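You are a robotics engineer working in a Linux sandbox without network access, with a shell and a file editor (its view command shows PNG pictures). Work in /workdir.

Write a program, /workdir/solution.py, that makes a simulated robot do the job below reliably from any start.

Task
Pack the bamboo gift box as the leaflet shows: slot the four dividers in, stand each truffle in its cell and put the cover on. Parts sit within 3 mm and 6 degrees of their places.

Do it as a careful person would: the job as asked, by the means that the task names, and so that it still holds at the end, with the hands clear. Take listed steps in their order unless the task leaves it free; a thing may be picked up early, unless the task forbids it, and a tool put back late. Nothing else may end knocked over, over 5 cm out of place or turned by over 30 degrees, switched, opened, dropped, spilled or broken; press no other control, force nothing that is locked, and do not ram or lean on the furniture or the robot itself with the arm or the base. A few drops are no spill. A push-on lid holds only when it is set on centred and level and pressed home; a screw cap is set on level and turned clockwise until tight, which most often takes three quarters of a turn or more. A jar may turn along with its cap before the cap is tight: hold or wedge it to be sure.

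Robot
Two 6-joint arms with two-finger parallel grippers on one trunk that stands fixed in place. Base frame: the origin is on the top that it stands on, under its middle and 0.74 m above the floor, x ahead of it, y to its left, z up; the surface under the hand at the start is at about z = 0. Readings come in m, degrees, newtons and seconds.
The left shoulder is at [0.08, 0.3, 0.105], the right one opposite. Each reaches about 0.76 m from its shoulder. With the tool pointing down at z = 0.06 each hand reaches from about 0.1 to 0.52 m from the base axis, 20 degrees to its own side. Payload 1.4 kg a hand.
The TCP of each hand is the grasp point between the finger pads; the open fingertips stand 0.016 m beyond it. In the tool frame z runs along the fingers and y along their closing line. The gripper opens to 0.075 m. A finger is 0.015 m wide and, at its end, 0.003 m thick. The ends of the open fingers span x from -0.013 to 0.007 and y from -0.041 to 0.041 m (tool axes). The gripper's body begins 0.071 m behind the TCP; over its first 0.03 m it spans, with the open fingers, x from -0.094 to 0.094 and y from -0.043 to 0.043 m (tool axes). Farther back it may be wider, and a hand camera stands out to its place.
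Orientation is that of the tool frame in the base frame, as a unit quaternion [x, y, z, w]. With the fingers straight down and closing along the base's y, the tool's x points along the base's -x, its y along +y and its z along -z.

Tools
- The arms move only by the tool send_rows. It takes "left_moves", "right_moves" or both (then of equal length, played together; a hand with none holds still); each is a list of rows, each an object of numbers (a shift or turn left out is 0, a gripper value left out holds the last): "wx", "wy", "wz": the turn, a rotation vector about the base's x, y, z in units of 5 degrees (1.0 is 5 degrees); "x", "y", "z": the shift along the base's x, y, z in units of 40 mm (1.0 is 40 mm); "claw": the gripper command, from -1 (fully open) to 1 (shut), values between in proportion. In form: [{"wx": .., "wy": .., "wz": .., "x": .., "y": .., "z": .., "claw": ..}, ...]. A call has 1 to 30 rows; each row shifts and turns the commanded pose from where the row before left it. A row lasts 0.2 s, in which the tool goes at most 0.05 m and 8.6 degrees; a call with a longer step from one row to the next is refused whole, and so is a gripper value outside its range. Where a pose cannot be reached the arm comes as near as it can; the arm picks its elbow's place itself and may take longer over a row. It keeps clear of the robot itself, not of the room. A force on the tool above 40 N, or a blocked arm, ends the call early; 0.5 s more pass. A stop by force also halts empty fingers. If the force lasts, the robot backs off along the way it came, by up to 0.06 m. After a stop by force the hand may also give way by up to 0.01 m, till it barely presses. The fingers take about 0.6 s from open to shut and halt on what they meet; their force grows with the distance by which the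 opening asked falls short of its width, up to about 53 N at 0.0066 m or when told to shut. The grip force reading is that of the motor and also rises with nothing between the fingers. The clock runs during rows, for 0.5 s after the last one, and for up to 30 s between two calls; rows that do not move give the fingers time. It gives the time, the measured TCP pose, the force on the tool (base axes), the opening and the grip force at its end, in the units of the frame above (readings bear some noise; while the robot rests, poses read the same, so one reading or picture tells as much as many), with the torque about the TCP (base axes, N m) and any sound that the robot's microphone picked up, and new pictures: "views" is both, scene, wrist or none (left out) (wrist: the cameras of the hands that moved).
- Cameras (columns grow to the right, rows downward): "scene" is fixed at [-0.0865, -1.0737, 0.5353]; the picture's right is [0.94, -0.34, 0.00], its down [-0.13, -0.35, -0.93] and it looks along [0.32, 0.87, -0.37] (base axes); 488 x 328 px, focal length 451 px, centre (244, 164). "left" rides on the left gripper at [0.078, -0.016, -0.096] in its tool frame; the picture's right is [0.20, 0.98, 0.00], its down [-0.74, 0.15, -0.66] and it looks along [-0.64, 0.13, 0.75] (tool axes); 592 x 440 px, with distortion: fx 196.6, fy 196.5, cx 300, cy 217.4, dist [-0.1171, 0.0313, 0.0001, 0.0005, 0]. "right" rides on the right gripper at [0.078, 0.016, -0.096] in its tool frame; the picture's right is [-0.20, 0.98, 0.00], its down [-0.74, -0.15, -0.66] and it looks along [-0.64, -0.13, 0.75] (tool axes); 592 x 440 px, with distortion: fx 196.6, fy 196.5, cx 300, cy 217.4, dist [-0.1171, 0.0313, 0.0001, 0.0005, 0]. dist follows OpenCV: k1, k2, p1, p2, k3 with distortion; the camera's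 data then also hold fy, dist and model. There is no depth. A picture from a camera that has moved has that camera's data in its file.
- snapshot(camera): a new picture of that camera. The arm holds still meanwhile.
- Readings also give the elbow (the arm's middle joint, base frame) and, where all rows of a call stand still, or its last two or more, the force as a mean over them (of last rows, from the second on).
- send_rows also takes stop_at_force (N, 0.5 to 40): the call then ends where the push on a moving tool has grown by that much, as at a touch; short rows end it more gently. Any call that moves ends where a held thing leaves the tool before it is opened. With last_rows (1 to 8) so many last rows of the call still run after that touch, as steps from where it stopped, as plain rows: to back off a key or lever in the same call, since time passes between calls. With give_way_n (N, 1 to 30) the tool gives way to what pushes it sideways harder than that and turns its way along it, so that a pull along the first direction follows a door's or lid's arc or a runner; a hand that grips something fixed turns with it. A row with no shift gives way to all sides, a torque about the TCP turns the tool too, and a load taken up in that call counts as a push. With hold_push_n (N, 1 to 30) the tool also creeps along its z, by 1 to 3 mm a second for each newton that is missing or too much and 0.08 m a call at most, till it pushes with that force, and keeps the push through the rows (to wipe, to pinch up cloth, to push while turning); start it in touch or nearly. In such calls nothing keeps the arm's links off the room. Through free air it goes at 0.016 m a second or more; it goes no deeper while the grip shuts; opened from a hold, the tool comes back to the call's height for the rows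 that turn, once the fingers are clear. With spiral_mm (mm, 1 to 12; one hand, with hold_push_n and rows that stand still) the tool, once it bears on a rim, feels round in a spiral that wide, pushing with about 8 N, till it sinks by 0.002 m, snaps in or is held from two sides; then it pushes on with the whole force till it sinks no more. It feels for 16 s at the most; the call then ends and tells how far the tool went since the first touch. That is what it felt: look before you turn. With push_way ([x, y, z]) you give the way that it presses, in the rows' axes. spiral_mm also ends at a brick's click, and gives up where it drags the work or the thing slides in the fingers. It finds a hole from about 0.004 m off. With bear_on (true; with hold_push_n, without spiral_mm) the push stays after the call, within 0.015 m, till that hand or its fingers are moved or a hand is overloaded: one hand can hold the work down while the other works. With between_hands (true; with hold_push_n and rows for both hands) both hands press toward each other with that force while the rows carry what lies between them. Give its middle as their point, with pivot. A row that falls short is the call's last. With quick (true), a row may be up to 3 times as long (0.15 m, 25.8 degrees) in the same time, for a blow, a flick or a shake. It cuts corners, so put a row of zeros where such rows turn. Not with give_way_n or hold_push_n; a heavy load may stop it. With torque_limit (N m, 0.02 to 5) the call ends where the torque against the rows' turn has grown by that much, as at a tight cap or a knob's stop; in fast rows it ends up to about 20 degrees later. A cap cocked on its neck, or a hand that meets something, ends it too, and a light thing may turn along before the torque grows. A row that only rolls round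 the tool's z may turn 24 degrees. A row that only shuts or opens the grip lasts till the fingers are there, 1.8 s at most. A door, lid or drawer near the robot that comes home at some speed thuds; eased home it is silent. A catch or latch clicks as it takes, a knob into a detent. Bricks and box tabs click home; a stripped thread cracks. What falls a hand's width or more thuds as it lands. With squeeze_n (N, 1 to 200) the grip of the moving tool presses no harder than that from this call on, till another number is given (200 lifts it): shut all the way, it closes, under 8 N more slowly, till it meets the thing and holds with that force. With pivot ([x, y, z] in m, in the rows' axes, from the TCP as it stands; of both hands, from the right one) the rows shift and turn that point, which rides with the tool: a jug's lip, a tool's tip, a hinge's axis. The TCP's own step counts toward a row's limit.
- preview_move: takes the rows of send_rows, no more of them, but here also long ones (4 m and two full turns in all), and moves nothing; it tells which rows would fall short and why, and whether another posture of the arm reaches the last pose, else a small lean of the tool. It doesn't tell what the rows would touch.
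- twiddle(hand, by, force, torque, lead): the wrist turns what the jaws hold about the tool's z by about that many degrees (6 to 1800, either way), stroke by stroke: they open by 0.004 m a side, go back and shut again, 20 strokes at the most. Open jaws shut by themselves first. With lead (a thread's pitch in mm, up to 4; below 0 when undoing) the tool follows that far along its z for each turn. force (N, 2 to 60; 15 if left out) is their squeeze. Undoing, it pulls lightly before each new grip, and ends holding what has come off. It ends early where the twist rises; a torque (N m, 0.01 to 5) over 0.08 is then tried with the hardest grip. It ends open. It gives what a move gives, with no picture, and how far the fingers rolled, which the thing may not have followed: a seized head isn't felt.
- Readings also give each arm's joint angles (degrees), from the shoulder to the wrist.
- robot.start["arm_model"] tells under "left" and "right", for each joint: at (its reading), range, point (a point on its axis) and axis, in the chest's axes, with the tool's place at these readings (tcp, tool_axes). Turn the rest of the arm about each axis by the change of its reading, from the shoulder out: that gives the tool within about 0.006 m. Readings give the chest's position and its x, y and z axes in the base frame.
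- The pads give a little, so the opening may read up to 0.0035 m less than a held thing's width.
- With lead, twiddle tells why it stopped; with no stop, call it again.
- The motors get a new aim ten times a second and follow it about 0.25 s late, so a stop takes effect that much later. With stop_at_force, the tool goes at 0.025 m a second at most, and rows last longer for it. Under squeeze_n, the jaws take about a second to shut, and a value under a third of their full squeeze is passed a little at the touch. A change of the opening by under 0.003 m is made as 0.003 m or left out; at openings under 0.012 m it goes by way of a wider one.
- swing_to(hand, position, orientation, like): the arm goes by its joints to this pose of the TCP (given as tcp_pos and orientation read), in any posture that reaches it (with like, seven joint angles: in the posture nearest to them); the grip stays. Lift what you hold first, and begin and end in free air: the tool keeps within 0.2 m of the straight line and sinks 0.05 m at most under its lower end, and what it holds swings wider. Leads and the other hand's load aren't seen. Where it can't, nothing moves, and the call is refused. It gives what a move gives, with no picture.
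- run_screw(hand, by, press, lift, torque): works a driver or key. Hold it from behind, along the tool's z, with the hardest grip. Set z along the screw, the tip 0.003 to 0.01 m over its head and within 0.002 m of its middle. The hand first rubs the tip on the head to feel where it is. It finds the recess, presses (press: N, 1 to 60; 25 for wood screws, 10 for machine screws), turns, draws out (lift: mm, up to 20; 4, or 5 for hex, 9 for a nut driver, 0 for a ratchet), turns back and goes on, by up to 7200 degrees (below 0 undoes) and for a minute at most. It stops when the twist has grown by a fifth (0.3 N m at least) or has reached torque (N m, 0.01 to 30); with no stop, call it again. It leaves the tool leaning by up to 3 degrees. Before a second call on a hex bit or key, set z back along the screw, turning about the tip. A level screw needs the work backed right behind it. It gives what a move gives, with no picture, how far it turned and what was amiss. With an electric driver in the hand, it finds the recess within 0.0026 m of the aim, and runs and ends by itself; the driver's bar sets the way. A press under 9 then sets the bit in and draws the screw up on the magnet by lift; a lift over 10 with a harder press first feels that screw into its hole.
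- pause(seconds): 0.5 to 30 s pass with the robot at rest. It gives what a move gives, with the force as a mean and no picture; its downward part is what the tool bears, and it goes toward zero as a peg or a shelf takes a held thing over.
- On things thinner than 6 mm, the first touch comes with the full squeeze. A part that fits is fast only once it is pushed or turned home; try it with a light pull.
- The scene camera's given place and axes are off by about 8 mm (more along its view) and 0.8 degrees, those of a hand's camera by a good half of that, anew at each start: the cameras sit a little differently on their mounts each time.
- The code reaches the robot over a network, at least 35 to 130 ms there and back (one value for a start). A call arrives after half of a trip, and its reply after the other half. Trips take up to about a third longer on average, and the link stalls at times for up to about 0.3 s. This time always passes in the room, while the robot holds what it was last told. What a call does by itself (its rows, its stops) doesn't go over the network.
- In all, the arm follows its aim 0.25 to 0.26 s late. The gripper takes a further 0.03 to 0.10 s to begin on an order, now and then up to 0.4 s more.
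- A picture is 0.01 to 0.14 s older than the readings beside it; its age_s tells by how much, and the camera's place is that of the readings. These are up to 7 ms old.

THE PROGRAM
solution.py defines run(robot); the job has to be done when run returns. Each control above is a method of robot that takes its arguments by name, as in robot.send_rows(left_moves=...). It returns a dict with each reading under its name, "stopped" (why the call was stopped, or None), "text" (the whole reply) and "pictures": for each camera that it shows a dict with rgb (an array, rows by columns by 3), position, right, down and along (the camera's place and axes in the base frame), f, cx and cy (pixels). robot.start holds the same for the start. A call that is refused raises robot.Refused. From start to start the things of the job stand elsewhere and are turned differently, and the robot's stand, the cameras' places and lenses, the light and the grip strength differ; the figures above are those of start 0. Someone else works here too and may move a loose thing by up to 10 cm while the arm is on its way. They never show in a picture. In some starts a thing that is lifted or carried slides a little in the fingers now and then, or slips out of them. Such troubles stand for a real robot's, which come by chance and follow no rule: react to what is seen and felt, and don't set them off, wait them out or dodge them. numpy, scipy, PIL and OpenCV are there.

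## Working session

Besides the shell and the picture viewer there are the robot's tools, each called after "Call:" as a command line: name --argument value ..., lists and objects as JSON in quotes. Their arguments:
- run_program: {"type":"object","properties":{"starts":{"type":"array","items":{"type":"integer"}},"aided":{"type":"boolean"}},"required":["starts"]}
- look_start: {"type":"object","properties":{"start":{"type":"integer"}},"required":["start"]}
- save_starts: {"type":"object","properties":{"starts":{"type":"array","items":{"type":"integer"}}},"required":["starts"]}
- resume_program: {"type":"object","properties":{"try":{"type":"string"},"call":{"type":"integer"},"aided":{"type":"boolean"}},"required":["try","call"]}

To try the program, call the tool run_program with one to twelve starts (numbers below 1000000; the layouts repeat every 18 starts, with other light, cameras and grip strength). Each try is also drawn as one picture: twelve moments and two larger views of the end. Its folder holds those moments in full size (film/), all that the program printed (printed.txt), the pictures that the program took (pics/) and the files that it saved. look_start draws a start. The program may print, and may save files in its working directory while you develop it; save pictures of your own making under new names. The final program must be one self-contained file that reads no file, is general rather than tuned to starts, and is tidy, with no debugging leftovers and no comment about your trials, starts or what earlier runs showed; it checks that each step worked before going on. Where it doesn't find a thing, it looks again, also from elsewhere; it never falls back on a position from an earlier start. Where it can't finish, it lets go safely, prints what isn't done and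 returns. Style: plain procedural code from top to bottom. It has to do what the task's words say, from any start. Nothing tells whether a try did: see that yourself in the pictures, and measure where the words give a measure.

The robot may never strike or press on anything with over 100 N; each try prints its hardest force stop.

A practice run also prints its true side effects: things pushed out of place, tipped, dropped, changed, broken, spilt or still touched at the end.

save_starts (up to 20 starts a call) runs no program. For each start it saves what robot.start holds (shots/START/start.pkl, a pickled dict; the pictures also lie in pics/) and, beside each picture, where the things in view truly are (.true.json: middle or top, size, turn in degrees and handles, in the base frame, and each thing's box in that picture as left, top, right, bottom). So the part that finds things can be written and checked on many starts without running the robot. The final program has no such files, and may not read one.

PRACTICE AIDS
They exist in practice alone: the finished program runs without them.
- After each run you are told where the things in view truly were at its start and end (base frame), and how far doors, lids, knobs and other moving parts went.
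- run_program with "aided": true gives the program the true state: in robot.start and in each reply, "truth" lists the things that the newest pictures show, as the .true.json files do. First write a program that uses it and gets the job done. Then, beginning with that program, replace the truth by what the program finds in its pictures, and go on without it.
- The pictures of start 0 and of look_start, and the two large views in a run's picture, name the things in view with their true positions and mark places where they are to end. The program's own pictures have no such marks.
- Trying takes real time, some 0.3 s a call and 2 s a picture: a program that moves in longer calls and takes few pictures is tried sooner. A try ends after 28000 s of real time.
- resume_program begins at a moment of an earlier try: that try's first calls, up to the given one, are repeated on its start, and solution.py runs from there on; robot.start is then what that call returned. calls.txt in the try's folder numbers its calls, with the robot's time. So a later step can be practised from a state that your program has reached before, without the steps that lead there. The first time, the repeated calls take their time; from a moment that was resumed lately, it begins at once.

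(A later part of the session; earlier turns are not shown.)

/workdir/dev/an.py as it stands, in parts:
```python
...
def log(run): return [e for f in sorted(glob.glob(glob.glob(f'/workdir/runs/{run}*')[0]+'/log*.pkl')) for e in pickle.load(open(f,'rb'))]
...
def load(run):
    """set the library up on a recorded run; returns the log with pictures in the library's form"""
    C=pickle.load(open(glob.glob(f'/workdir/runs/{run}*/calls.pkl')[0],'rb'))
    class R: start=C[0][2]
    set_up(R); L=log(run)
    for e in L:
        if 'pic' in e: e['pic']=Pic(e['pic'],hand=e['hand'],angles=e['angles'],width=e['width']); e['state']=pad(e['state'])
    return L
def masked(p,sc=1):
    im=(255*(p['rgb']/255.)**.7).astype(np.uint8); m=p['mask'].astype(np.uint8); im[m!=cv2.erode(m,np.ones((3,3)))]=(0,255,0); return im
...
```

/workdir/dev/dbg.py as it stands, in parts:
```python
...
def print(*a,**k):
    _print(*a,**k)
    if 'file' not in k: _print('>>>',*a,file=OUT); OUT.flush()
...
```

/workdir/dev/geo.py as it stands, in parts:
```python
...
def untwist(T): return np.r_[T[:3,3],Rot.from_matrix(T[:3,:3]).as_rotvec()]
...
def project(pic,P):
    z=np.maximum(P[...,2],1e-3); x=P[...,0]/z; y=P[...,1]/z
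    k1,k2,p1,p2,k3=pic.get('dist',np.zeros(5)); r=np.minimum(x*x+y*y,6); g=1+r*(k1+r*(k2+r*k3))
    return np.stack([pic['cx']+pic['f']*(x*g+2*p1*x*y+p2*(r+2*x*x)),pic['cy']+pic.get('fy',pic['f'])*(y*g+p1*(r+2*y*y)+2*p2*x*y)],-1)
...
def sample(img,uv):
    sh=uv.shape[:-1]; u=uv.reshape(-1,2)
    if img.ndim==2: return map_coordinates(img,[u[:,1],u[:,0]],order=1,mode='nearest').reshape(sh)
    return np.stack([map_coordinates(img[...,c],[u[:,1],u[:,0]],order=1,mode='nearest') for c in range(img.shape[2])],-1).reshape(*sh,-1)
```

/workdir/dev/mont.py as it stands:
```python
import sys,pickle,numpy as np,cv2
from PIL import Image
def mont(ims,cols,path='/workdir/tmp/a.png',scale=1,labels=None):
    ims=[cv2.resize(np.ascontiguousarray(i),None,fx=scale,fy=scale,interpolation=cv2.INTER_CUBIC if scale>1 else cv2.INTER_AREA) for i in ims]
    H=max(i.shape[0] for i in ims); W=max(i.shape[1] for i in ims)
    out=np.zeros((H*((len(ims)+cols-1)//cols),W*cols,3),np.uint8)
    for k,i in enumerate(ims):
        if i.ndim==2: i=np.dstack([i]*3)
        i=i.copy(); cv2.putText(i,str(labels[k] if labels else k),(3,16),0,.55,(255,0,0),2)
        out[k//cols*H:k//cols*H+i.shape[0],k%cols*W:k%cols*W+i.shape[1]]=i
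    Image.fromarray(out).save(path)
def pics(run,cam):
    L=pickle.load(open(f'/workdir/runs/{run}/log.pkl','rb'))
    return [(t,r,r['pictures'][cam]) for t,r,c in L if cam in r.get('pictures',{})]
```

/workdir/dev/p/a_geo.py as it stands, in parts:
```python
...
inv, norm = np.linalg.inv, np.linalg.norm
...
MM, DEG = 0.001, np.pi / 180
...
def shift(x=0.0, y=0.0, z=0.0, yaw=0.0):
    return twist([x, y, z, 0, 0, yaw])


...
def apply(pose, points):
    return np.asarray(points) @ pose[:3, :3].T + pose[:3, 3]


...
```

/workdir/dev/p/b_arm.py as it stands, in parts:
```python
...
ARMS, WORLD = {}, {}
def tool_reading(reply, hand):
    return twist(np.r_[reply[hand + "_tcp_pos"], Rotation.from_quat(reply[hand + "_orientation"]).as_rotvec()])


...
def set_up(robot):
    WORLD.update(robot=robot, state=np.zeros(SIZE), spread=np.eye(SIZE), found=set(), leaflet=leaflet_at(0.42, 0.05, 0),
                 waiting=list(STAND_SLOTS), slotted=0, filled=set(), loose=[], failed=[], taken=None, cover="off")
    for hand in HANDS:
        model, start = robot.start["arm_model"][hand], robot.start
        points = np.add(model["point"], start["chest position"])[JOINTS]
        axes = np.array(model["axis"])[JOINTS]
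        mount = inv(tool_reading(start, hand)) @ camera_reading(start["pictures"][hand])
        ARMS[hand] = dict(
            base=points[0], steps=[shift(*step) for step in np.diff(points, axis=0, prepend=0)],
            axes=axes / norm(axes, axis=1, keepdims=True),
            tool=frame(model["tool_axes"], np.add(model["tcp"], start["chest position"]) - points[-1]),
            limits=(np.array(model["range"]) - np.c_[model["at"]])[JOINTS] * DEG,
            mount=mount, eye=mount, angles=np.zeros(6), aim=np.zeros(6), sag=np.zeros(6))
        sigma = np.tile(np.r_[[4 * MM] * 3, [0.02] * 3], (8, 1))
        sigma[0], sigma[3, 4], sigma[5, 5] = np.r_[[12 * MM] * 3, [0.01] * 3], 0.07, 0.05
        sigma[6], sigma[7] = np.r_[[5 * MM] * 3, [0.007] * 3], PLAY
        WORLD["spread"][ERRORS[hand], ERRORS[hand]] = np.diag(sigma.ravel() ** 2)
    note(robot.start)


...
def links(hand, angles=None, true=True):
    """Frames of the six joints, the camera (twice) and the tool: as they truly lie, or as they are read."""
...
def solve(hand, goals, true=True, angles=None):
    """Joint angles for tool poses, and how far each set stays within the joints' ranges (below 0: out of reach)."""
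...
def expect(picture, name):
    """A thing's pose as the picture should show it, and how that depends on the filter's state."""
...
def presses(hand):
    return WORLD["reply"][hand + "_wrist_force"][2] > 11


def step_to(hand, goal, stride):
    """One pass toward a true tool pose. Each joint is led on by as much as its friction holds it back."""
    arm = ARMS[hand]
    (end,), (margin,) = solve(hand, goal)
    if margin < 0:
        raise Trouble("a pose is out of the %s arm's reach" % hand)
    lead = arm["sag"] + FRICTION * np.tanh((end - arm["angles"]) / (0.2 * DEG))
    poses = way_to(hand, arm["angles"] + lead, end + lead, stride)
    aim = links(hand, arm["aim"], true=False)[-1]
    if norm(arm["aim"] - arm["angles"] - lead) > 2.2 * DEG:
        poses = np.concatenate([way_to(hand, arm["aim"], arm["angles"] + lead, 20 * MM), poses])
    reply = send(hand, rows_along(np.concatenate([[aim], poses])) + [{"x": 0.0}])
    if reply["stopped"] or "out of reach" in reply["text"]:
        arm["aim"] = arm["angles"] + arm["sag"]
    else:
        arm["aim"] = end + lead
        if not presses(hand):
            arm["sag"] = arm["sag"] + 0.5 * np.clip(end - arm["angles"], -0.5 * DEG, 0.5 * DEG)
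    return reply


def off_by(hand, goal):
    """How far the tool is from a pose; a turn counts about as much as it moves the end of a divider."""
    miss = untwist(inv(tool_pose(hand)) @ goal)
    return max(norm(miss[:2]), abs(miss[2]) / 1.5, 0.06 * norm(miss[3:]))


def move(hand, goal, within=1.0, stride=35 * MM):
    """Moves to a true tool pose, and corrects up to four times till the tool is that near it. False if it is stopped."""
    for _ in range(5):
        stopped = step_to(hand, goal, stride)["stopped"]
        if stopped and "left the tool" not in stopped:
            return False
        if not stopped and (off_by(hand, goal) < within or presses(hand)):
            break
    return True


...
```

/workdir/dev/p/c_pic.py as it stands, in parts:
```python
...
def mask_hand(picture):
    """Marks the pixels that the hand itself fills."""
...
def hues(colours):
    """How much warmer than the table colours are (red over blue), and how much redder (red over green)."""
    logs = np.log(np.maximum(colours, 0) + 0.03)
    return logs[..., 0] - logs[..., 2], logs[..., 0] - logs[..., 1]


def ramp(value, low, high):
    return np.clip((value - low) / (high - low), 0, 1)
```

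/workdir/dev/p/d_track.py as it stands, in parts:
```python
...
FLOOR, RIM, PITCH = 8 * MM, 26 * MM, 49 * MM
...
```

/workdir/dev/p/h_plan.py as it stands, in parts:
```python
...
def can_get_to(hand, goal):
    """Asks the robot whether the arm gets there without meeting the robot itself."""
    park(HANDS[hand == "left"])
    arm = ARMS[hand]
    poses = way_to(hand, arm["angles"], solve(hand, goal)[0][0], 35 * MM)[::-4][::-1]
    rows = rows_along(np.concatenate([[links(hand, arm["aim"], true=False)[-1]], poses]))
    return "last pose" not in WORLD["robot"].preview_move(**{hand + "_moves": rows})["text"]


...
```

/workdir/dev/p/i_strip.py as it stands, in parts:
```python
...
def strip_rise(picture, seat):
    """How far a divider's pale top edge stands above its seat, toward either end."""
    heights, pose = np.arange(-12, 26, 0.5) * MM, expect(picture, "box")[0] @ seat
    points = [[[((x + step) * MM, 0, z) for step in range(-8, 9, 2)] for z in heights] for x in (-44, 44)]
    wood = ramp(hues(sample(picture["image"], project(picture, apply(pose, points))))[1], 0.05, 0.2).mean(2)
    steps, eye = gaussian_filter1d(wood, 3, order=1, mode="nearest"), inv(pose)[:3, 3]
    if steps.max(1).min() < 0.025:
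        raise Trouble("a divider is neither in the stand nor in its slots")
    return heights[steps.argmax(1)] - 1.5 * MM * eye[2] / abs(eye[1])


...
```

View /workdir/runs/038_start3/film.png

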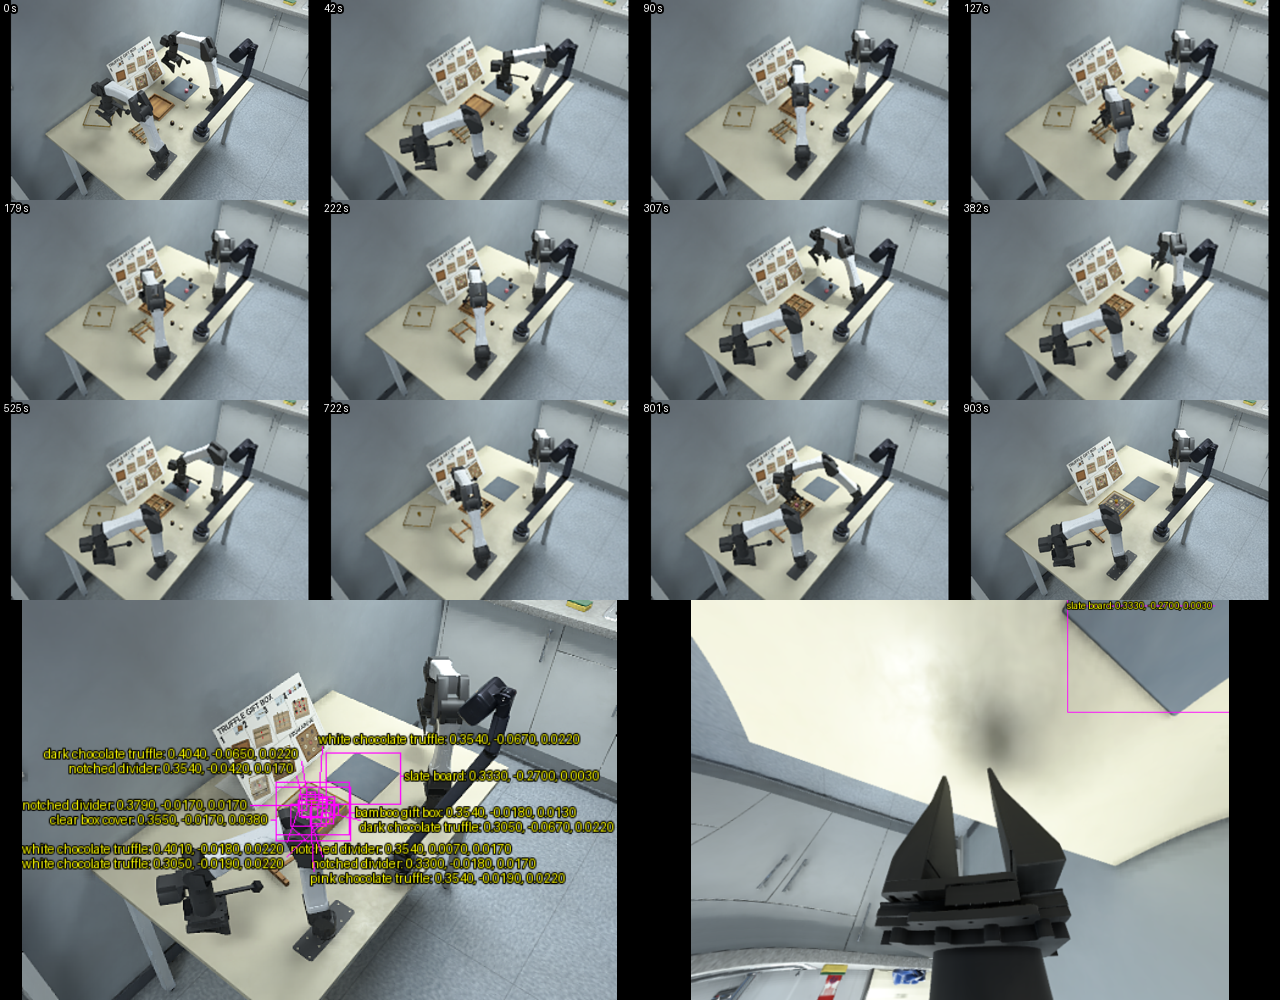

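```bash
cd /workdir; for s in 3 4; do grep -E 'release|in_cell \(|>>>|strip_rise' runs/038_start$s/trace.txt | cut -c1-170 | awk 'NR<=28'; echo; done; ls runs/038_start3
```

```text
   strip_rise pic24 [-0. -1.]
   strip_rise pic39 [1.1 1.1]
   strip_rise pic54 [0.5 0.5]
   strip_rise pic62 [1.1 1.1]
   release right (-1, 0) tool-goal [ 0.4 -0.5  0.1] allowed 1.2 xaxis [-0. -1. -0.] true [ 1.  -1.2  0. ] tilt 0
   in_cell (-1, 0) pic72 off 2.2 [ 0.9 -2.  -0. ] true [ 1.  -1.2  0. ] tilt 0
   release right (-1, 0) tool-goal [-0.1  0.3  0.8] allowed 1.2 xaxis [-0. -1. -0.] true [-0.  -0.1  0. ] tilt 0
   in_cell (-1, 0) pic81 off 0.5 [ 0.2 -0.5 -0. ] true [-0.  -0.1  0. ] tilt 0
   release right (-1, -1) tool-goal [-0.6  0.5 -0.5] allowed 1.2 xaxis [-1.  0. -0.] true [-0.8  0.9  0. ] tilt 0
   in_cell (-1, -1) pic96 off 1.1 [-1.1 -0.1 -0. ] true [-0.8  0.9  0. ] tilt 0
   release right (-1, 1) tool-goal [-0.1  0.4  0.7] allowed 1.2 xaxis [-1.  0. -0.] true [ 0.8 -0.2  0. ] tilt 0
   in_cell (-1, 1) pic105 off 0.3 [ 0.2 -0.2 -0. ] true [ 0.8 -0.2  0. ] tilt 0
>>> Starting a step afresh, as the right hand doesn't get to a truffle
   release right (0, 0) tool-goal [-0.6 -0.8 -0.2] allowed 1.2 xaxis [-0. -1.  0.] true [-0. -1.  0.] tilt 0
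   in_cell (0, 0) pic122 off 1.2 [-0.2 -1.1 -0. ] true [-0. -1.  0.] tilt 0
   release right (1, -1) tool-goal [-0.4 -0.6  0.4] allowed 1.4 xaxis [-0. -1.  0.] true [0.2 1.1 0. ] tilt 0
   in_cell (1, -1) pic133 off 1.3 [0.1 1.3 0. ] true [0.2 1.1 0. ] tilt 0
   release right (0, -1) tool-goal [-0.8 -0.8 -0.4] allowed 1.2 xaxis [-1.  0. -0.] true [-1.9 -1.   0. ] tilt 0
   in_cell (0, -1) pic144 off 0.7 [-0.7 -0.2 -0. ] true [-0.9  0.   0. ] tilt 0
   release left (0, 1) tool-goal [-0.3 -0.8  0.9] allowed 1.2 xaxis [-1.  0.  0.] true [-0.1  0.   0. ] tilt 0
   in_cell (0, 1) pic153 off 0.4 [-0.2 -0.4  0. ] true [-0.1  0.   0. ] tilt 0
   release left (1, 1) tool-goal [ 0.5 -0.6 -0.2] allowed 1.4 xaxis [-0.3 -1.  -0. ] true [-0.2 -1.8  0. ] tilt 0
   in_cell (1, 1) pic165 off 1.5 [-0.4 -1.5  0. ] true [-0.2 -1.8  0. ] tilt 0
   release right (1, 0) tool-goal [-0.4 -0.5  1. ] allowed 1.2 xaxis [-1.   0.  -0.1] true [-2.  -0.8  0. ] tilt 0
   in_cell (1, 0) pic178 off 1.9 [-1.8 -0.7  0. ] true [-2.  -0.8  0. ] tilt 0
   in_cell (-1, -1) pic179 off 1.7 [-1.4  1.   0. ] true [-0.8  0.9  0. ] tilt 0
   in_cell (-1, 0) pic179 off 0.5 [ 0.4 -0.3  0. ] true [-0.  -0.1  0. ] tilt 0
   in_cell (-1, 1) pic179 off 0.8 [-0.2 -0.8  0. ] true [ 0.8 -0.2  0. ] tilt 0

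>>> Starting a step afresh, as a divider is neither in the stand nor in its slots
   strip_rise pic24 [1.6 0.6]
   strip_rise pic32 [0.6 0.1]
   strip_rise pic40 [2.1 1.6]
   strip_rise pic48 [1.1 0.6]
   release right (0, -1) tool-goal [-1.  -0.5  0.8] allowed 1.2 xaxis [-1.  0. -0.] true [-2.9 -1.   0. ] tilt 0
   in_cell (0, -1) pic61 off 2.8 [-2.6 -0.9 -0. ] true [-2.9 -1.   0. ] tilt 0
   release left (0, -1) tool-goal [-0.8  0.4  0.7] allowed 1.2 xaxis [ 0.  1. -0.] true [-0.8  1.   0. ] tilt 0
   in_cell (0, -1) pic71 off 0.8 [-0.3  0.8 -0. ] true [-0.8  1.   0. ] tilt 0
   release right (-1, 0) tool-goal [-0.8 -0.9 -0.7] allowed 1.6 xaxis [-1.  0.  0.] true [-2.  -1.1  0. ] tilt 0
   in_cell (-1, 0) pic87 off 2.0 [-2.  0. -0.] true [-2.   0.9  0. ] tilt 0
   release right (1, 0) tool-goal [0.5 0.8 1.8] allowed 1.2 xaxis [-0.  -1.  -0.3] true [ 1.  -0.9  0. ] tilt 0
   in_cell (1, 0) pic97 off 1.4 [ 1.1 -0.9 -0. ] true [ 1.  -0.9  0. ] tilt 0
   release right (-1, -1) tool-goal [ 1.1 -0.1 -0.6] allowed 1.2 xaxis [-0. -1.  0.] true [1.2 0.8 0. ] tilt 0
   in_cell (-1, -1) pic107 off 1.8 [ 1.7  0.5 -0. ] true [1.2 0.8 0. ] tilt 0
   release left (0, 1) tool-goal [ 0.  -0.1  0.9] allowed 1.4 xaxis [-1.  0. -0.] true [-1.1  1.   1. ] tilt 0
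   in_cell (0, 1) pic124 off 0.9 [-0.6  0.7 -0. ] true [-1.1  1.   0. ] tilt 0
   release left (0, 0) tool-goal [-0.4 -0.1  1.2] allowed 1.2 xaxis [-1.   0.  -0.3] true [1. 1. 0.] tilt 0
   in_cell (0, 0) pic133 off 2.2 [ 2.2  0.4 -0. ] true [1. 1. 0.] tilt 0
   release left (0, 0) tool-goal [-0.2  0.1  0.8] allowed 1.2 xaxis [-1.  0. -0.] true [0. 1. 0.] tilt 0
   in_cell (0, 0) pic142 off 0.7 [0.5 0.6 0. ] true [0. 1. 0.] tilt 0
   release left (1, -1) tool-goal [ 0.   0.1 -1.2] allowed 1.2 xaxis [-1.  0.  0.] true [0.2 0.1 0. ] tilt 0
   in_cell (1, -1) pic151 off 0.8 [ 0.6  0.4 -0. ] true [0.2 0.1 0. ] tilt 0
   release left (-1, 1) tool-goal [ 0.3 -0.6  0.2] allowed 1.2 xaxis [-1.  0.  0.] true [-0.2 -0.1  0. ] tilt 1
   in_cell (-1, 1) pic162 off 0.6 [-0.6  0.1 -0. ] true [-0.2 -0.1  0. ] tilt 0
   release left (1, 1) tool-goal [-0.6 -0.2  0.8] allowed 1.2 xaxis [-1.  0. -0.] true [-0.1  0.2  0. ] tilt 0
   in_cell (1, 1) pic174 off 0.6 [-0.3  0.5 -0. ] true [-0.1  0.2  0. ] tilt 0
   in_cell (-1, -1) pic175 off 1.4 [1.3 0.7 0. ] true [1.2 0.8 0. ] tilt 0

calls.pkl
calls.txt
film
film.png
log00.pkl
log01.pkl
log02.pkl
log03.pkl
pics
printed.txt
solution.py
trace.txt
```

```bash
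cd /workdir; grep -vE 'track n|swing|rise ' runs/038_start3/trace.txt | grep -B12 -A12 ">>> Starting" | cut -c1-170; echo; grep -vE 'swing|rise ' runs/038_start4/trace.txt | grep -B6 -A6 ">>> Starting" | cut -c1-170; for s in 3 4; do grep -E 'w2[0-9]\.[0-9]/' runs/038_start$s/trace.txt | sed -E 's/.* w(2[0-9.]+)\/([0-9.]+).*/\2/' | sort -n | awk '{a[NR]=$1} END{print a[1],a[int(NR*.05)],a[int(NR/2)],a[int(NR*.95)],a[NR]}'; done
```

```text
   inspect white pic106 [ 168.5 -296.1   14. ] d[-2.7 -0.2  0. ] tilt 0 s1.51
t486.6 c407 grip right 41 -> 40.8 force 0.0
t487.7 c408 pick_truffle right x1 to [ 167.  -295.7   74.5] miss [-0.1 -0.6 -0.6  0.1  0.   0. ] F[0.6, 0.3, 2.2] w40.8/0.1  
   see_again white pic107 [ 169.3 -296.5   14. ] d[ 0.8 -0.3  0. ] tilt 0 s1.12
t489.1 c410 pick_truffle right x1 to [ 167.8 -296.1   62.5] miss [-0.6 -0.6  0.1  0.2  0.   0.1] F[0.9, 0.9, 0.7] w40.8/0.1  
   see_again white pic108 None
t493.9 c416 pick_truffle right x5 to [ 167.8 -296.1   27.5] miss [-6.7 -3.6 10.6  1.  -1.5 -2.4] F[1.5, 3.5, 5.8] w40.8/0.0  OOR
   see_again white pic109 None
t498.1 c422 pick_truffle right x5 to [ 167.8 -296.1   27.5] miss [-7.2 -3.7 10.5  0.9 -1.6 -2.4] F[1.6, 4.4, 7.4] w40.8/0.0  OOR
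   see_again white pic110 None
t502.1 c428 pick_truffle right x5 to [ 167.8 -296.1   27.5] miss [-7.3 -3.6 10.5  0.9 -1.6 -2.4] F[1.7, 4.3, 5.3] w40.8/0.1  OOR
   see_again white pic111 None
>>> Starting a step afresh, as the right hand doesn't get to a truffle
   inspect pink pic112 [ 290.5 -258.1   20. ] d[ 0.3 -0.9  0. ] tilt 0 s1.90
t509.9 c436 grip right 41 -> 40.8 force 0.0
t514.3 c440 pick_truffle right x4 to [ 289.1 -258.4   80.5] miss [ 2.   1.9 -1.1 -0.1  0.4  1.8] F[-0.3, 0.2, -1.4] w40.8/0.1  
   see_again pink pic113 [ 290.4 -257.5   20. ] d[-0.1  0.6  0. ] tilt 0 s2.10
t518.0 c444 pick_truffle right x3 to [ 288.9 -257.9   68.5] miss [-0.8  0.1 -0.5 -0.1 -0.   0.6] F[-0.3, -1.4, -1.1] w40.8/0.0  
   see_again pink pic114 [ 290.3 -257.2   20. ] d[-0.1  0.3 -0. ] tilt 0 s2.10
t523.3 c449 pick_truffle right x4 to [ 288.9 -257.6   33.5] miss [ 0.3 -0.3 -0.4 -0.  -0.1  0.2] F[-1.5, -1.8, -1.4] w40.8/0.0  
   see_again pink pic115 [ 290.4 -257.2   20. ] d[0.1 0.  0. ] tilt 0 s2.06
t524.8 c451 grip right 29 -> 28.8 force 0.0
t526.1 c452 grip right 26 -> 25.3 force 2.9
t527.6 c453 pick_truffle right x1 to [ 288.8 -257.1   68.6] miss [-0.5 -0.5 -0.6  0.1 -0.3  0.1] F[-0.2, -1.0, -2.5] w25.3/2.1  
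t538.6 c461 close_in right x5 to [362.4 -18.9  63.1] miss [-4.9 -5.  -4.2  0.8 -0.6 -0. ] F[-5.0, -5.0, -1.2] w25.3/2.6  

t105.2 c68 slot_in left x1 to [309.1  57.2  36. ] miss [ 0.2  0.2 -0.   0.   0.2 -0. ] F[-0.5, 0.0, 2.4] w2.2/54.1  
t106.4 c69 slot_in left x1 to [309.9  56.8  33. ] miss [ 0.2 -0.6  1.  -0.1  0.2  0.1] F[-1.5, 0.2, 1.7] w2.2/54.3  
t107.5 c70 slot_in left x1 to [309.9  56.8  29.5] miss [ 0.4 -0.8  0.1  0.   0.   0.2] F[-0.6, -0.2, 2.3] w2.2/54.5  
t108.5 c71 grip left 15 -> 15.1 force 0.0
t110.2 c72 slot_in left x1 to [309.5  57.3  53.5] miss [-0.9 -0.1 -2.   0.4 -0.3 -0.1] F[1.0, -0.1, -2.2] w15.1/0.1  
   track n13 pic23 sup 0.76 innov [-1.3 -1.4  0.8 -0.3  0.  -0.3]
>>> Starting a step afresh, as a divider is neither in the stand nor in its slots
   track n13 pic24 sup 0.76 innov [ 0.3 -1.   0.5 -0.3 -0.1  0.1]
   track n6 pic25 sup 0.96 innov [ 0.6  0.9  0.3  0.  -0.1 -0.1]
t124.7 c81 grip left 19 -> 19.1 force 0.0
t126.0 c82 close_in left x1 to [248.2 318.4  56. ] miss [-0.6  0.7 -0.5 -0.2 -0.1  0.2] F[-0.3, -0.9, 1.5] w19.1/0.1  
   track n6 pic26 sup 0.91 innov [-0.9 -0.1 -0.4 -0.1 -0.  -0. ]
t127.9 c84 close_in left x1 to [248.3 318.9  34. ] miss [-0.3  0.7 -0.1 -0.2 -0.2  0.3] F[-0.5, -0.9, 2.0] w19.1/0.1  
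1.0 1.3 2.2 25.7 26.2
0.9 1.3 2.4 21.8 22.6
```

```bash
cd /workdir; cat tmp/v2.py; python tmp/v2.py 038_start4 23 24
```

```text
exec(open('/workdir/dev/an.py').read())
L=load(sys.argv[1]); ims=[]
for k in map(int,sys.argv[2:]):
    e=L[k]; p=e['pic']; WORLD['state']=e['state']; ARMS[e['hand']]['eye']=e['eye']; mask_hand(p)
    im=cv2.resize(masked(p)[0:300,190:410],None,fx=1.8,fy=1.8,interpolation=cv2.INTER_CUBIC); cv2.putText(im,f"{k} {e['tag']} t{e['time']}",(4,14),0,.5,(255,0,0)); ims.append(im)
while len(ims)%4: ims.append(ims[0]*0)
cv2.imwrite('/workdir/tmp/m.png',np.vstack([np.hstack(ims[i:i+4]) for i in range(0,len(ims),4)])[...,::-1])
```

```bash
cd /workdir; cat > tmp/c1.py <<'EOF'
import pickle,sys,glob,numpy as np
C=pickle.load(open(glob.glob(f'/workdir/runs/{sys.argv[1]}/calls.pkl')[0],'rb'))
for i in range(int(sys.argv[2]),int(sys.argv[3])+1):
    n,k,r=C[i]
    if n=='snapshot': continue
    h='left' if 'left_moves' in k else 'right'
    t=r if isinstance(r,str) else ' | '.join(l for l in r['text'].split('\n') if not l.startswith(('left_','right_','time_s','chest')))
    print(i,n,h,len(k.get(h+'_moves',[])),r.get(h+'_joint angles') if not isinstance(r,str) else '',r.get(h+'_tcp_pos') if not isinstance(r,str) else '',t[:330])
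EOF
python tmp/c1.py 038_start3 403 414; grep -vE 'track n|swing|rise ' runs/038_start3/trace.txt | grep -A16 "inspect white pic16[0-9]" | cut -c1-170 | head -30; grep -vE 'track n|swing|rise ' runs/038_start3/trace.txt | grep -A6 "c461 " | cut -c1-170
```

```text
403 preview_move right 1 None None right hand would fall short: row 1 (row 1: the arm would meet the robot's body; short by 0.052 m and 7.0 degrees; no clear posture reaches the last pose from here; it does with the tool turned by [-6.0, 29.0, 0.0] degrees about the base axes)
404 preview_move right 1 None None every row is in reach
405 preview_move right 1 None None every row is in reach
406 send_rows right 4 [-3.0, -25.9, 0.0, 132.3, 77.7, 90.0, 16.1] [0.1578, -0.2927, 0.0944] right joints allow a turn about the tool's z of: [80.0, -20.0]
407 send_rows right 1 [-3.2, -26.2, 0.0, 132.4, 77.8, 89.9, 16.1] [0.1571, -0.293, 0.0945] right joints allow a turn about the tool's z of: [60.0, -20.0]
408 send_rows right 3 [-3.3, -25.5, 0.0, 137.3, 71.8, 90.0, 15.9] [0.1591, -0.2937, 0.0708] right joints allow a turn about the tool's z of: [30.0, 0.0]
410 send_rows right 3 [-3.4, -24.9, 0.0, 139.5, 69.0, 90.1, 15.9] [0.1598, -0.2941, 0.0598] right joints allow a turn about the tool's z of: [30.0, 0.0]
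412 send_rows right 6 [-3.5, -23.2, 0.0, 144.6, 63.6, 89.1, 18.1] [0.155, -0.2895, 0.036] right hand out of reach, approached as far as the arm can: row 5 (row 5: the arm would meet the robot's body; short by 0.007 m and 0.0 degrees) | right joints allow a turn about the tool's z of: [30.0, 0.0]
413 send_rows right 3 [-3.6, -23.2, 0.0, 144.6, 63.6, 89.1, 18.1] [0.155, -0.2895, 0.036] right hand out of reach, approached as far as the arm can: row 1 (row 1: the arm would meet the robot's body; short by 0.009 m and 2.0 degrees) | right joints allow a turn about the tool's z of: [30.0, 0.0]
414 send_rows right 3 [-3.6, -23.2, 0.0, 144.6, 63.6, 89.1, 18.1] [0.155, -0.2895, 0.036] right hand out of reach, approached as far as the arm can: row 1 (row 1: the arm would meet the robot's body; short by 0.009 m and 2.0 degrees) | right joints allow a turn about the tool's z of: [30.0, 0.0]
   inspect white pic166 [ 170.4 -295.4   14. ] d[1.2 1.1 0. ] tilt 0 s1.52
t752.7 c647 grip right 41 -> 41.3 force 0.1
t754.8 c649 pick_truffle right x2 to [ 163.3 -291.3   73.8] miss [ 1.4  1.3  3.7  0.   0.2 -0.2] F[-0.3, 0.4, 2.4] w41.3/0.1  
   see_again white pic167 [ 170.7 -296.2   14. ] d[ 0.3 -0.8  0. ] tilt 0 s1.45
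t760.1 c655 pick_truffle right x5 to [ 163.6 -292.1   61.8] miss [ 0.9 -0.3  3.2 -0.1 -0.1  0.2] F[-0.5, -0.7, 1.2] w41.3/0.1  
   see_again white pic168 [ 170.  -296.3   14. ] d[-0.7 -0.1  0. ] tilt 0 s1.49
t765.2 c661 pick_truffle right x5 to [ 162.9 -292.2   61.8] miss [ 1.2  0.3  2.1 -0.1 -0.  -0.3] F[1.0, 0.6, 1.6] w41.3/0.0  
   see_again white pic169 [ 170.8 -296.2   14. ] d[0.8 0.  0. ] tilt 0 s1.51
t768.2 c664 pick_truffle right x2 to [ 167.9 -294.5   27.2] miss [ 0.   0.4  0.9 -0.   0.  -0. ] F[0.7, 0.8, 2.1] w41.3/0.1  
   see_again white pic170 [ 170.9 -296.7   14. ] d[ 0.1 -0.5 -0. ] tilt 0 s1.48
t769.5 c666 grip right 29 -> 29.3 force 0.0
t770.2 c667 grip right 27 -> 25.5 force 1.3
t771.4 c668 grip right 28 -> 28.5 force 0.1
t772.2 c669 grip right 26 -> 25.7 force 0.9
t773.4 c670 grip right 29 -> 28.8 force 0.0
t774.2 c671 grip right 26 -> 25.0 force 2.5
t775.7 c672 pick_truffle right x1 to [ 163.2 -291.9   62.3] miss [ 1.1 -1.4 -0.6 -0.1 -0.1  0. ] F[-0.4, -1.1, -2.4] w25.0/2.2  
t538.6 c461 close_in right x5 to [362.4 -18.9  63.1] miss [-4.9 -5.  -4.2  0.8 -0.6 -0. ] F[-5.0, -5.0, -1.2] w25.3/2.6  
t544.1 c467 close_in right x5 to [362.3 -18.9  63.1] miss [-3.6 -3.3 -4.7  0.9 -0.8 -0.1] F[-4.7, -5.7, -1.3] w25.3/2.8  
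t547.4 c471 close_in right x3 to [362.1 -18.6  63.1] miss [ 0.1 -0.2 -0.8  0.  -0.2  0.1] F[-4.2, -6.1, -1.7] w25.3/2.5  
t549.7 c473 close_in right x1 to [361.9 -18.5  37.1] miss [ 0.5 -0.4 -0.6  0.2 -0.1  0.2] F[0.2, -0.8, 1.4] w25.3/2.7  
t551.6 c475 set_in_cell right x1 to [362.  -18.1  31.1] miss [-0.8 -0.2  0.   0.1 -0.2  0. ] F[2.4, 2.4, 3.3] w25.0/2.0  
   release right (0, 0) tool-goal [-0.6 -0.8 -0.2] allowed 1.2 xaxis [-0. -1.  0.] true [-0. -1.  0.] tilt 0
t552.9 c477 grip right 31 -> 31.2 force 0.1
```

```bash
cd /workdir; cat > tmp/v3.py <<'EOF'
exec(open('/workdir/dev/an.py').read())
L=load(sys.argv[1]); ims=[]
for k in map(int,sys.argv[2:]):
    e=L[k]; p=e['pic']; WORLD['state']=e['state']; ARMS[e['hand']]['eye']=e['eye']; mask_hand(p)
    im=masked(p)[0:335].copy(); cv2.putText(im,f"{k} {e['tag']} t{e['time']}",(4,14),0,.5,(255,0,0)); ims.append(im)
while len(ims)%2: ims.append(ims[0]*0)
cv2.imwrite('/workdir/tmp/m.png',np.vstack([np.hstack(ims[i:i+2]) for i in range(0,len(ims),2)])[...,::-1])
EOF
python tmp/v3.py 038_start4 23 24
```

```text
(no output)
```

View /workdir/tmp/m.png

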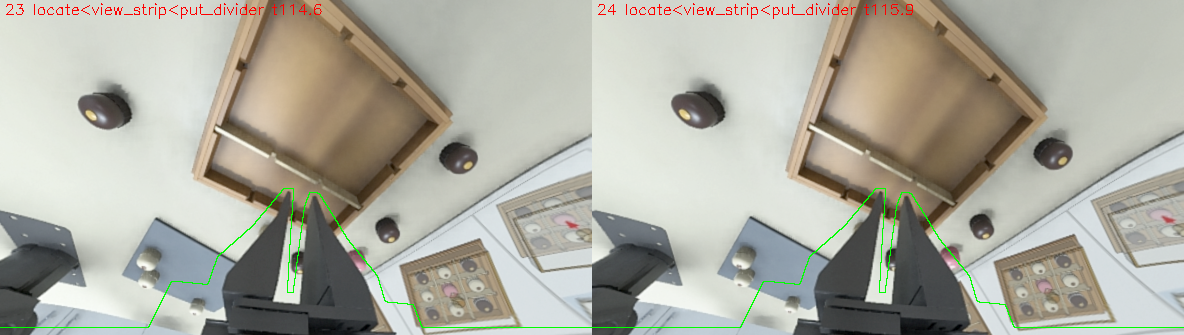

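```bash
cd /workdir; grep -c strip_rise runs/*/trace.txt | grep -v ':0'; cat > tmp/sr.py <<'EOF'
exec(open('/workdir/dev/an.py').read())
rows=[]
import os
for run in sys.argv[1:]:
    L=load(run)
    for k,e in enumerate(L):
        if 'view_strip' not in e['tag']: continue
        n=e['world']['slotted'] if 'world' in e else None
        seat=e.get('seat',None)
        if seat is None: seat=shift(yaw=n // 2 * np.pi / 2) @ shift(0, (n % 2 - 0.5) * PITCH, RIM)
        p=e['pic']; WORLD['state']=e['state']; ARMS[e['hand']]['eye']=e['eye']
        heights, pose = np.arange(-12, 26, 0.5) * MM, expect(p, "box")[0] @ seat
        points = [[[((x + step) * MM, 0, z) for step in range(-8, 9, 2)] for z in heights] for x in (-44, 44)]
        c=sample(p["image"], project(p, apply(pose, points)))
        rows.append((run,k,c,inv(pose)[:3,3]))
old=pickle.load(open('tmp/sr.pkl','rb')) if os.path.exists('tmp/sr.pkl') else []
pickle.dump([r for r in old if r[0] not in sys.argv[1:]]+rows,open('tmp/sr.pkl','wb'))
EOF
rm -f tmp/sr.pkl; python tmp/sr.py $(grep -c strip_rise runs/*/trace.txt | grep -v ':0' | cut -d/ -f2)
```

```text
runs/028_start3/trace.txt:9
runs/029_start3/trace.txt:4
runs/038_start3/trace.txt:4
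runs/038_start4/trace.txt:4Traceback (most recent call last):
  File "/workdir/tmp/sr.py", line 5, in <module>
    L=load(run)
  File "<string>", line 27, in load
IndexError: list index out of range
```

```bash
cd /workdir; ls -d runs/0{1,2}*/log*.pkl | cut -d/ -f2 | sort -u | tr '\n' ' '; for r in 029_start3 038_start3 038_start4; do python tmp/sr.py $r; done; cat > tmp/sr2.py <<'EOF'
exec(open('/workdir/dev/an.py').read())
rows=pickle.load(open('tmp/sr.pkl','rb')); heights=np.arange(-12, 26, 0.5)
ims=[]
for run,k,c,eye in rows:
    warm,red=hues(c); br=np.log(c.mean(-1)+0.03)
    out=[]
    for tone in (ramp(red,0.05,0.2), red, red-0.3*br):
        st=gaussian_filter1d(tone.mean(2),3,order=1,mode='nearest')
        out.append(f"{heights[st.argmax(1)]-1.5*eye[2]/abs(eye[1])} {st.max(1)*1e3}")
    print(run,k,*out,sep='  ')
    ims.append(np.hstack([c[0],c[1],c[1][:,:1]*0])[::-1])
cv2.imwrite('tmp/m.png',cv2.resize(np.clip(np.hstack(ims)*200,0,255).astype(np.uint8),None,fx=4,fy=4,interpolation=0)[...,::-1])
EOF
python tmp/sr2.py
```

```text
024_start0 024_start1 024_start7 038_start3  24  [4.4 4.9] [66.7 86.3]  [4.4 5.9] [10.  18.4]  [4.4 5.9] [20.2 34.5]
038_start3  39  [-0.4 -0.4] [69.7 86.3]  [-0.4  0.1] [10.5 14. ]  [-0.4 -0.4] [21.9 28.7]
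038_start3  54  [4.5 3.5] [80.5 84.7]  [5. 4.] [13.  17.9]  [4.5 4. ] [27.8 43.4]
038_start3  62  [1.6 1.1] [61.4 96.2]  [1.6 1.6] [ 9.3 16.3]  [1.6 1.1] [24.4 40.1]
038_start4  23  [5.1 4.6] [24.7 63.8]  [3.6 4.6] [7.4 9.6]  [3.1 4.6] [17.5 20.1]
038_start4  24  [4.6 3.1] [28.4 64.4]  [3.1 3.1] [7.4 9.7]  [2.6 2.6] [17.6 20.7]
038_start4  32  [2.1 2.6] [41.7 58.3]  [1.6 2.6] [6.9 8.8]  [1.1 2.1] [16.8 18.9]
038_start4  40  [4.  3.5] [65.  96.1]  [4.  3.5] [10.  14.5]  [3.5 3. ] [25.4 39.1]
038_start4  48  [2.6 1.6] [91.  96.7]  [2.6 2.1] [13.8 19. ]  [2.1 1.6] [35.3 53.6]ls: cannot access 'runs/01*/log*.pkl': No such file or directory
Traceback (most recent call last):
  File "/workdir/tmp/sr.py", line 5, in <module>
    L=load(run)
  File "<string>", line 27, in load
IndexError: list index out of range
```

View /workdir/tmp/m.png

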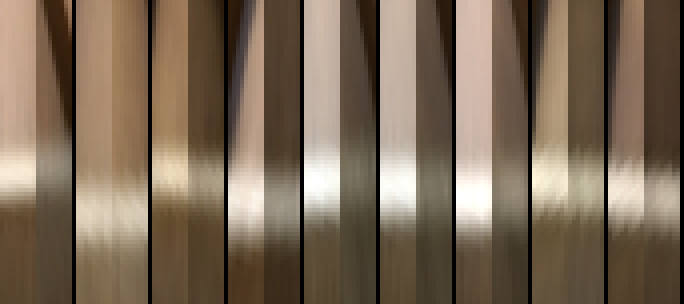

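```bash
cd /workdir; cat > tmp/c2.py <<'EOF'
exec(open('/workdir/dev/an.py').read())
C=pickle.load(open(glob.glob(f'/workdir/runs/{sys.argv[1]}/calls.pkl')[0],'rb'))
class R: start=C[0][2]
set_up(R); h=sys.argv[2]; a,b=int(sys.argv[3]),int(sys.argv[4])
aim=links(h,np.zeros(6),true=False)[-1]; ang=np.zeros(6)
for i,(n,k,r) in enumerate(C):
    if n!='send_rows' or h+'_moves' not in k or isinstance(r,str): continue
    if 'claw' in k[h+'_moves'][0]: continue
    for row in k[h+'_moves']:
        aim=aim.copy(); aim[:3,3]+=[row.get(c,0)*.04 for c in 'xyz']; aim[:3,:3]=Rotation.from_rotvec([row.get('w'+c,0)*5*DEG for c in 'xyz']).as_matrix()@aim[:3,:3]
    T=tool_reading(r,h); oor='out of reach' in r['text']
    if oor: aim=T
    if a<=i<=b:
        ang=solve(h,T,False)[0][0]; aa=solve(h,aim,False,ang)[0][0]
        print(i,len(k[h+'_moves']),(ang/DEG).round(1),((aa-ang)/DEG).round(1),(aim-T)[:3,3]*1e3,untwist(aim@inv(T))[3:]/DEG,'OOR'*oor)
EOF
python tmp/c2.py 038_start3 right 390 412; python tmp/c2.py 038_start3 right 428 476
```

```text
390 2 [ 47.4  16.5 -10.3  -2.4   0.7  50.3] [-0.1  0.   0.8 -0.3 -0.1  0.1] [-1.3 -1.5 -3.3] [-0.3  0.4 -0.2] 
392 6 [47.4 16.6 -4.9 -8.1  0.7 50.5] [-0.1  0.2  0.9 -1.3  0.2 -0. ] [ 1.3  0.1 -5.6] [ 0.  -0.2 -0. ] 
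394 5 [47.4 17.  -4.1 -9.3  0.6 50.5] [-0.2  0.   1.3 -1.6 -0.  -0.2] [ 1.3 -0.1 -5.9] [ 0.3 -0.2  0. ] 
397 5 [47.2 16.3 -7.7 -4.8  0.6 50.4] [ 0.  -0.2  0.4  0.   0.1  0. ] [-0.9 -1.3  0.1] [-0.2  0.1 -0. ] 
399 3 [ 47.   13.1 -10.7  -1.5   0.5  50.2] [ 0.  -0.5  1.  -0.4 -0.3 -0. ] [-2.4 -0.8 -0.5] [0.1 0.3 0.1] 
400 14 [  1.3 -38.3  50.7  -9.5   0.9   3.1] [-0.  -0.1  0.6 -0.  -0.4 -0.5] [-3.   0.5 -2. ] [0.4 0.6 0.5] 
406 4 [ -3.1 -50.8  59.5  -4.    0.3  15.5] [-0.6 -0.2  0.7 -0.3 -0.3  0.1] [-1.9  0.  -2.5] [ 0.3  0.3 -0.8] 
408 3 [ -3.4 -50.3  64.5  -9.9   0.4  15.3] [-0.4  0.1  0.6 -1.   0.3 -0.7] [ 0.8 -2.  -3.2] [-0.2 -0.3  0.3] 
410 3 [ -3.6 -49.8  66.7 -12.8   0.4  15.2] [-0.4  0.2  0.6 -1.1  0.4 -0.2] [ 1.2 -2.1 -3.6] [-0.4 -0.2 -0.2] 
412 6 [ -3.8 -48.1  71.7 -18.1  -0.6  17.4] [0. 0. 0. 0. 0. 0.] [0. 0. 0.] [-0. -0.  0.] OOR
428 3 [ -3.8 -48.1  71.7 -18.1  -0.6  17.5] [0. 0. 0. 0. 0. 0.] [0. 0. 0.] [-0.  0.  0.] OOR
430 4 [ -3.7 -51.1  62.   -7.3   0.5  15.2] [-0.2  0.4 -0.9  2.6 -1.1  1.9] [-6.4  4.5  5.4] [ 1.1  2.1 -2.1] 
431 7 [  9.  -17.8  31.7 -12.2   1.3   0.4] [ 0.5  0.8 -1.4  2.7 -0.8  2.2] [-5.7  5.2  4.3] [ 0.4  2.2 -1.8] 
435 3 [  9.5 -22.8  35.7 -10.3   1.2  -3.7] [ 0.8  1.  -1.   2.5 -1.3  2.5] [-7.2  7.7  2.1] [ 0.7  2.7 -1.8] 
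437 4 [ 10.  -21.5  39.6 -15.1   0.9  -3.5] [ 0.6  1.  -0.7  1.2 -1.3  3.6] [-3.8  8.6  0.1] [ 0.8  1.7 -3. ] 
438 3 [ 10.3 -21.6  40.  -15.3   0.9  -3.1] [ 0.5  1.1 -1.2  2.7 -1.4  3.5] [-7.1  7.4  2.6] [ 0.7  2.8 -3.1] 
439 2 [ 10.3 -21.3  39.8 -14.9   0.6  -2.8] [ 0.4  0.9 -1.2  2.6 -1.3  3.4] [-6.3  6.8  3.5] [ 0.6  2.5 -3.1] 
440 2 [ 10.3 -21.2  39.7 -14.6   0.7  -2.8] [ 0.4  0.7 -1.2  2.5 -1.1  3.6] [-6.3  6.5  4. ] [ 0.4  2.2 -3.3] 
442 3 [ 10.5 -20.7  41.5 -17.    0.6  -2.1] [ 0.4  0.8 -0.7  1.5 -1.2  3.3] [-4.4  7.   1.1] [ 0.6  1.8 -3. ] 
443 2 [ 10.4 -20.9  42.1 -17.1   0.5  -1.9] [ 0.4  0.9 -1.2  2.7 -1.   3.4] [-6.8  5.9  3.7] [ 0.2  2.5 -3.1] 
444 2 [ 10.6 -20.9  42.  -16.9   0.7  -1.2] [ 0.3  1.  -1.5  2.7 -1.1  3. ] [-5.2  5.7  4. ] [ 0.4  2.4 -2.8] 
446 6 [ 10.5 -18.3  47.3 -25.1   0.5  -1.2] [ 0.5  1.  -1.   1.9 -1.3  3.4] [-4.4  7.4  1.6] [ 0.6  2.  -3. ] 
447 2 [ 10.4 -18.2  47.2 -24.9   0.5  -1.2] [ 0.7  0.9 -1.1  2.7 -1.   3.6] [-7.5  7.   3.1] [ 0.2  2.7 -3. ] 
448 2 [ 10.4 -18.2  47.2 -24.9   0.5  -1.2] [ 0.8  0.8 -1.   2.6 -1.   3.8] [-7.1  7.6  3. ] [ 0.2  2.5 -3.1] 
449 2 [ 10.8 -18.   47.2 -24.8   0.6  -0.7] [ 0.6  0.6 -1.   2.5 -1.   3.6] [-6.8  6.7  3.4] [ 0.3  2.3 -3.1] 
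453 5 [ 10.8 -20.5  41.6 -16.5   0.5  -0.7] [ 0.5  0.5 -1.2  2.7 -1.   3. ] [-6.4  5.8  4.9] [ 0.3  2.1 -2.6] 
454 3 [ 10.8 -21.6  37.6 -11.4   0.5  -0.7] [ 0.5  0.7 -1.1  2.6 -1.   3. ] [-6.6  5.9  4.2] [ 0.3  2.3 -2.6] 
455 14 [ 46.   11.   -6.8  -3.5  -0.2 -40.7] [ 0.9  3.1 -5.3  4.9  0.4  2.6] [-5.8  3.6  3.5] [-2.3  1.5 -1.7] 
457 4 [ 45.9  14.8  -6.9  -3.5  -0.3 -40.9] [ 1.   2.9 -4.9  4.   0.6  3.1] [-4.6  5.5  2.2] [-2.1  0.8 -2. ] 
458 3 [ 46.2  14.7  -6.5  -3.9  -0.2 -40.8] [ 1.   3.3 -5.5  4.6  0.7  3.1] [-4.2  4.7  2.7] [-2.4  0.9 -2.1] 
459 3 [ 46.1  14.9  -6.7  -3.7  -0.1 -41.1] [ 1.1  3.3 -5.6  4.8  0.9  3.1] [-4.5  5.1  3.2] [-2.6  0.8 -1.9] 
460 3 [ 46.3  15.3  -7.1  -3.5   0.  -40.9] [ 1.1  3.2 -5.4  4.8  1.   3.6] [-5.   4.   3.2] [-2.8  0.7 -2.4] 
461 3 [ 46.3  15.6  -7.5  -3.2   0.6 -40.9] [ 1.   3.2 -5.3  4.8  0.7  3.3] [-5.7  4.2  2.6] [-2.6  1.  -2.2] 
463 3 [ 46.2  15.8  -8.   -2.5   0.4 -41. ] [ 1.2  3.2 -5.1  4.5  0.5  3.5] [-6.6  5.6  1.9] [-2.4  1.  -2.2] 
464 2 [ 46.4  16.1  -8.2  -2.6   0.6 -40.9] [ 1.1  3.2 -5.2  4.2  0.8  3.5] [-4.5  5.6  2.1] [-2.3  0.6 -2.3] 
465 2 [ 46.4  16.1  -8.2  -2.6   0.6 -40.9] [ 1.   3.3 -5.5  4.5  0.8  3.4] [-4.2  5.1  2.4] [-2.4  0.7 -2.3] 
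466 2 [ 46.3  16.2  -8.4  -2.6   0.6 -41. ] [ 1.1  3.3 -5.5  4.6  0.8  3.5] [-4.7  5.1  2.5] [-2.5  0.7 -2.3] 
467 2 [ 46.3  16.4  -8.8  -2.5   0.6 -40.9] [ 1.1  3.2 -5.4  4.5  0.9  3.6] [-5.3  5.2  2.6] [-2.5  0.6 -2.4] 
469 2 [ 46.4  16.4  -9.2  -2.5   0.6 -41. ] [ 1.1  3.2 -5.3  4.4  0.5  3.6] [-6.   6.   2.2] [-2.2  0.9 -2.4] 
470 2 [ 46.4  16.5  -9.6  -2.5   0.6 -40.9] [ 1.1  3.1 -5.2  4.4  0.8  3.7] [-5.6  4.8  2.4] [-2.4  0.7 -2.5] 
471 2 [ 46.5  16.6 -10.2  -2.4   0.7 -40.8] [ 1.   2.9 -4.9  4.2  0.7  3.5] [-5.8  4.4  2.1] [-2.3  0.8 -2.4] 
473 6 [ 46.6  17.1  -5.1  -7.8   0.6 -40.9] [ 1.   2.7 -4.2  3.4  0.5  3.7] [-5.1  5.6 -0. ] [-1.9  0.7 -2.7] 
475 4 [ 46.5  17.2  -3.9  -9.2   0.7 -40.8] [ 1.   2.8 -4.3  3.3  0.4  3.7] [-4.9  6.6 -0.2] [-1.8  0.7 -2.7] 
```

```bash
cd /workdir/dev; python - <<'EOF'
def sub(f,a,b):
    s=open('p/'+f).read(); assert s.count(a)==1,(f,a,s.count(a)); open('p/'+f,'w').write(s.replace(a,b))
sub('b_arm.py','''    if reply["stopped"] or "out of reach" in reply["text"]:
        arm["aim"] = arm["angles"] + arm["sag"]
    else:
        arm["aim"] = end + lead
        if not presses(hand):
            arm["sag"] = arm["sag"] + 0.5 * np.clip(end - arm["angles"], -0.5 * DEG, 0.5 * DEG)
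    return reply
''','''    if reply["stopped"] or "out of reach" in reply["text"]:
        arm.update(aim=arm["angles"] + arm["sag"], astray=True)
    elif presses(hand):
        arm.update(aim=end + lead)
    elif arm["astray"]:
        arm.update(aim=arm["angles"] + lead, astray=False)
    else:
        arm.update(aim=end + lead, sag=arm["sag"] + 0.5 * np.clip(end - arm["angles"], -0.5 * DEG, 0.5 * DEG))
    return reply
''')
sub('b_arm.py','aim=np.zeros(6), sag=np.zeros(6))','aim=np.zeros(6), sag=np.zeros(6), astray=False)')
sub('b_arm.py','''(off_by(hand, goal) < within or presses(hand)):''','''(off_by(hand, goal) < within or presses(hand) or ARMS[hand]["astray"]):''')
sub('b_arm.py','''    """One pass toward a true tool pose. Each joint is led on by as much as its friction holds it back."""
''','''    """One pass toward a true tool pose. Each joint is led on by as much as its weight and friction hold it back.
    After a pass that was cut short, the next one shows where the robot's own aim has got to."""
''')
sub('h_plan.py','''solve(hand, goal)[0][0], 35 * MM)''','''solve(hand, shift(z=-5 * MM) @ goal)[0][0] + arm["sag"], 35 * MM)''')
sub('h_plan.py','whether the arm gets there without','whether the arm gets there, and a little lower, without')
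sub('i_strip.py','[1], 0.05, 0.2).mean(2)','[1], 0, 0.2).mean(2)')
sub('i_strip.py','steps.max(1).min() < 0.025','steps.max(1).min() < 0.015')
EOF
cat > sub.py <<'EOF'
def sub(f,a,b):
    f='/workdir/dev/'+(f if f=='dbg.py' else 'p/'+f); s=open(f).read(); assert s.count(a)==1,(f,a,s.count(a)); open(f,'w').write(s.replace(a,b))
EOF
./mk dbg e8; df -h /workdir | tail -1; du -sh ../runs/038_start3
```

```text
/dev/vda        252G  2.4G   79G   3% /
142M	../runs/038_start3
```

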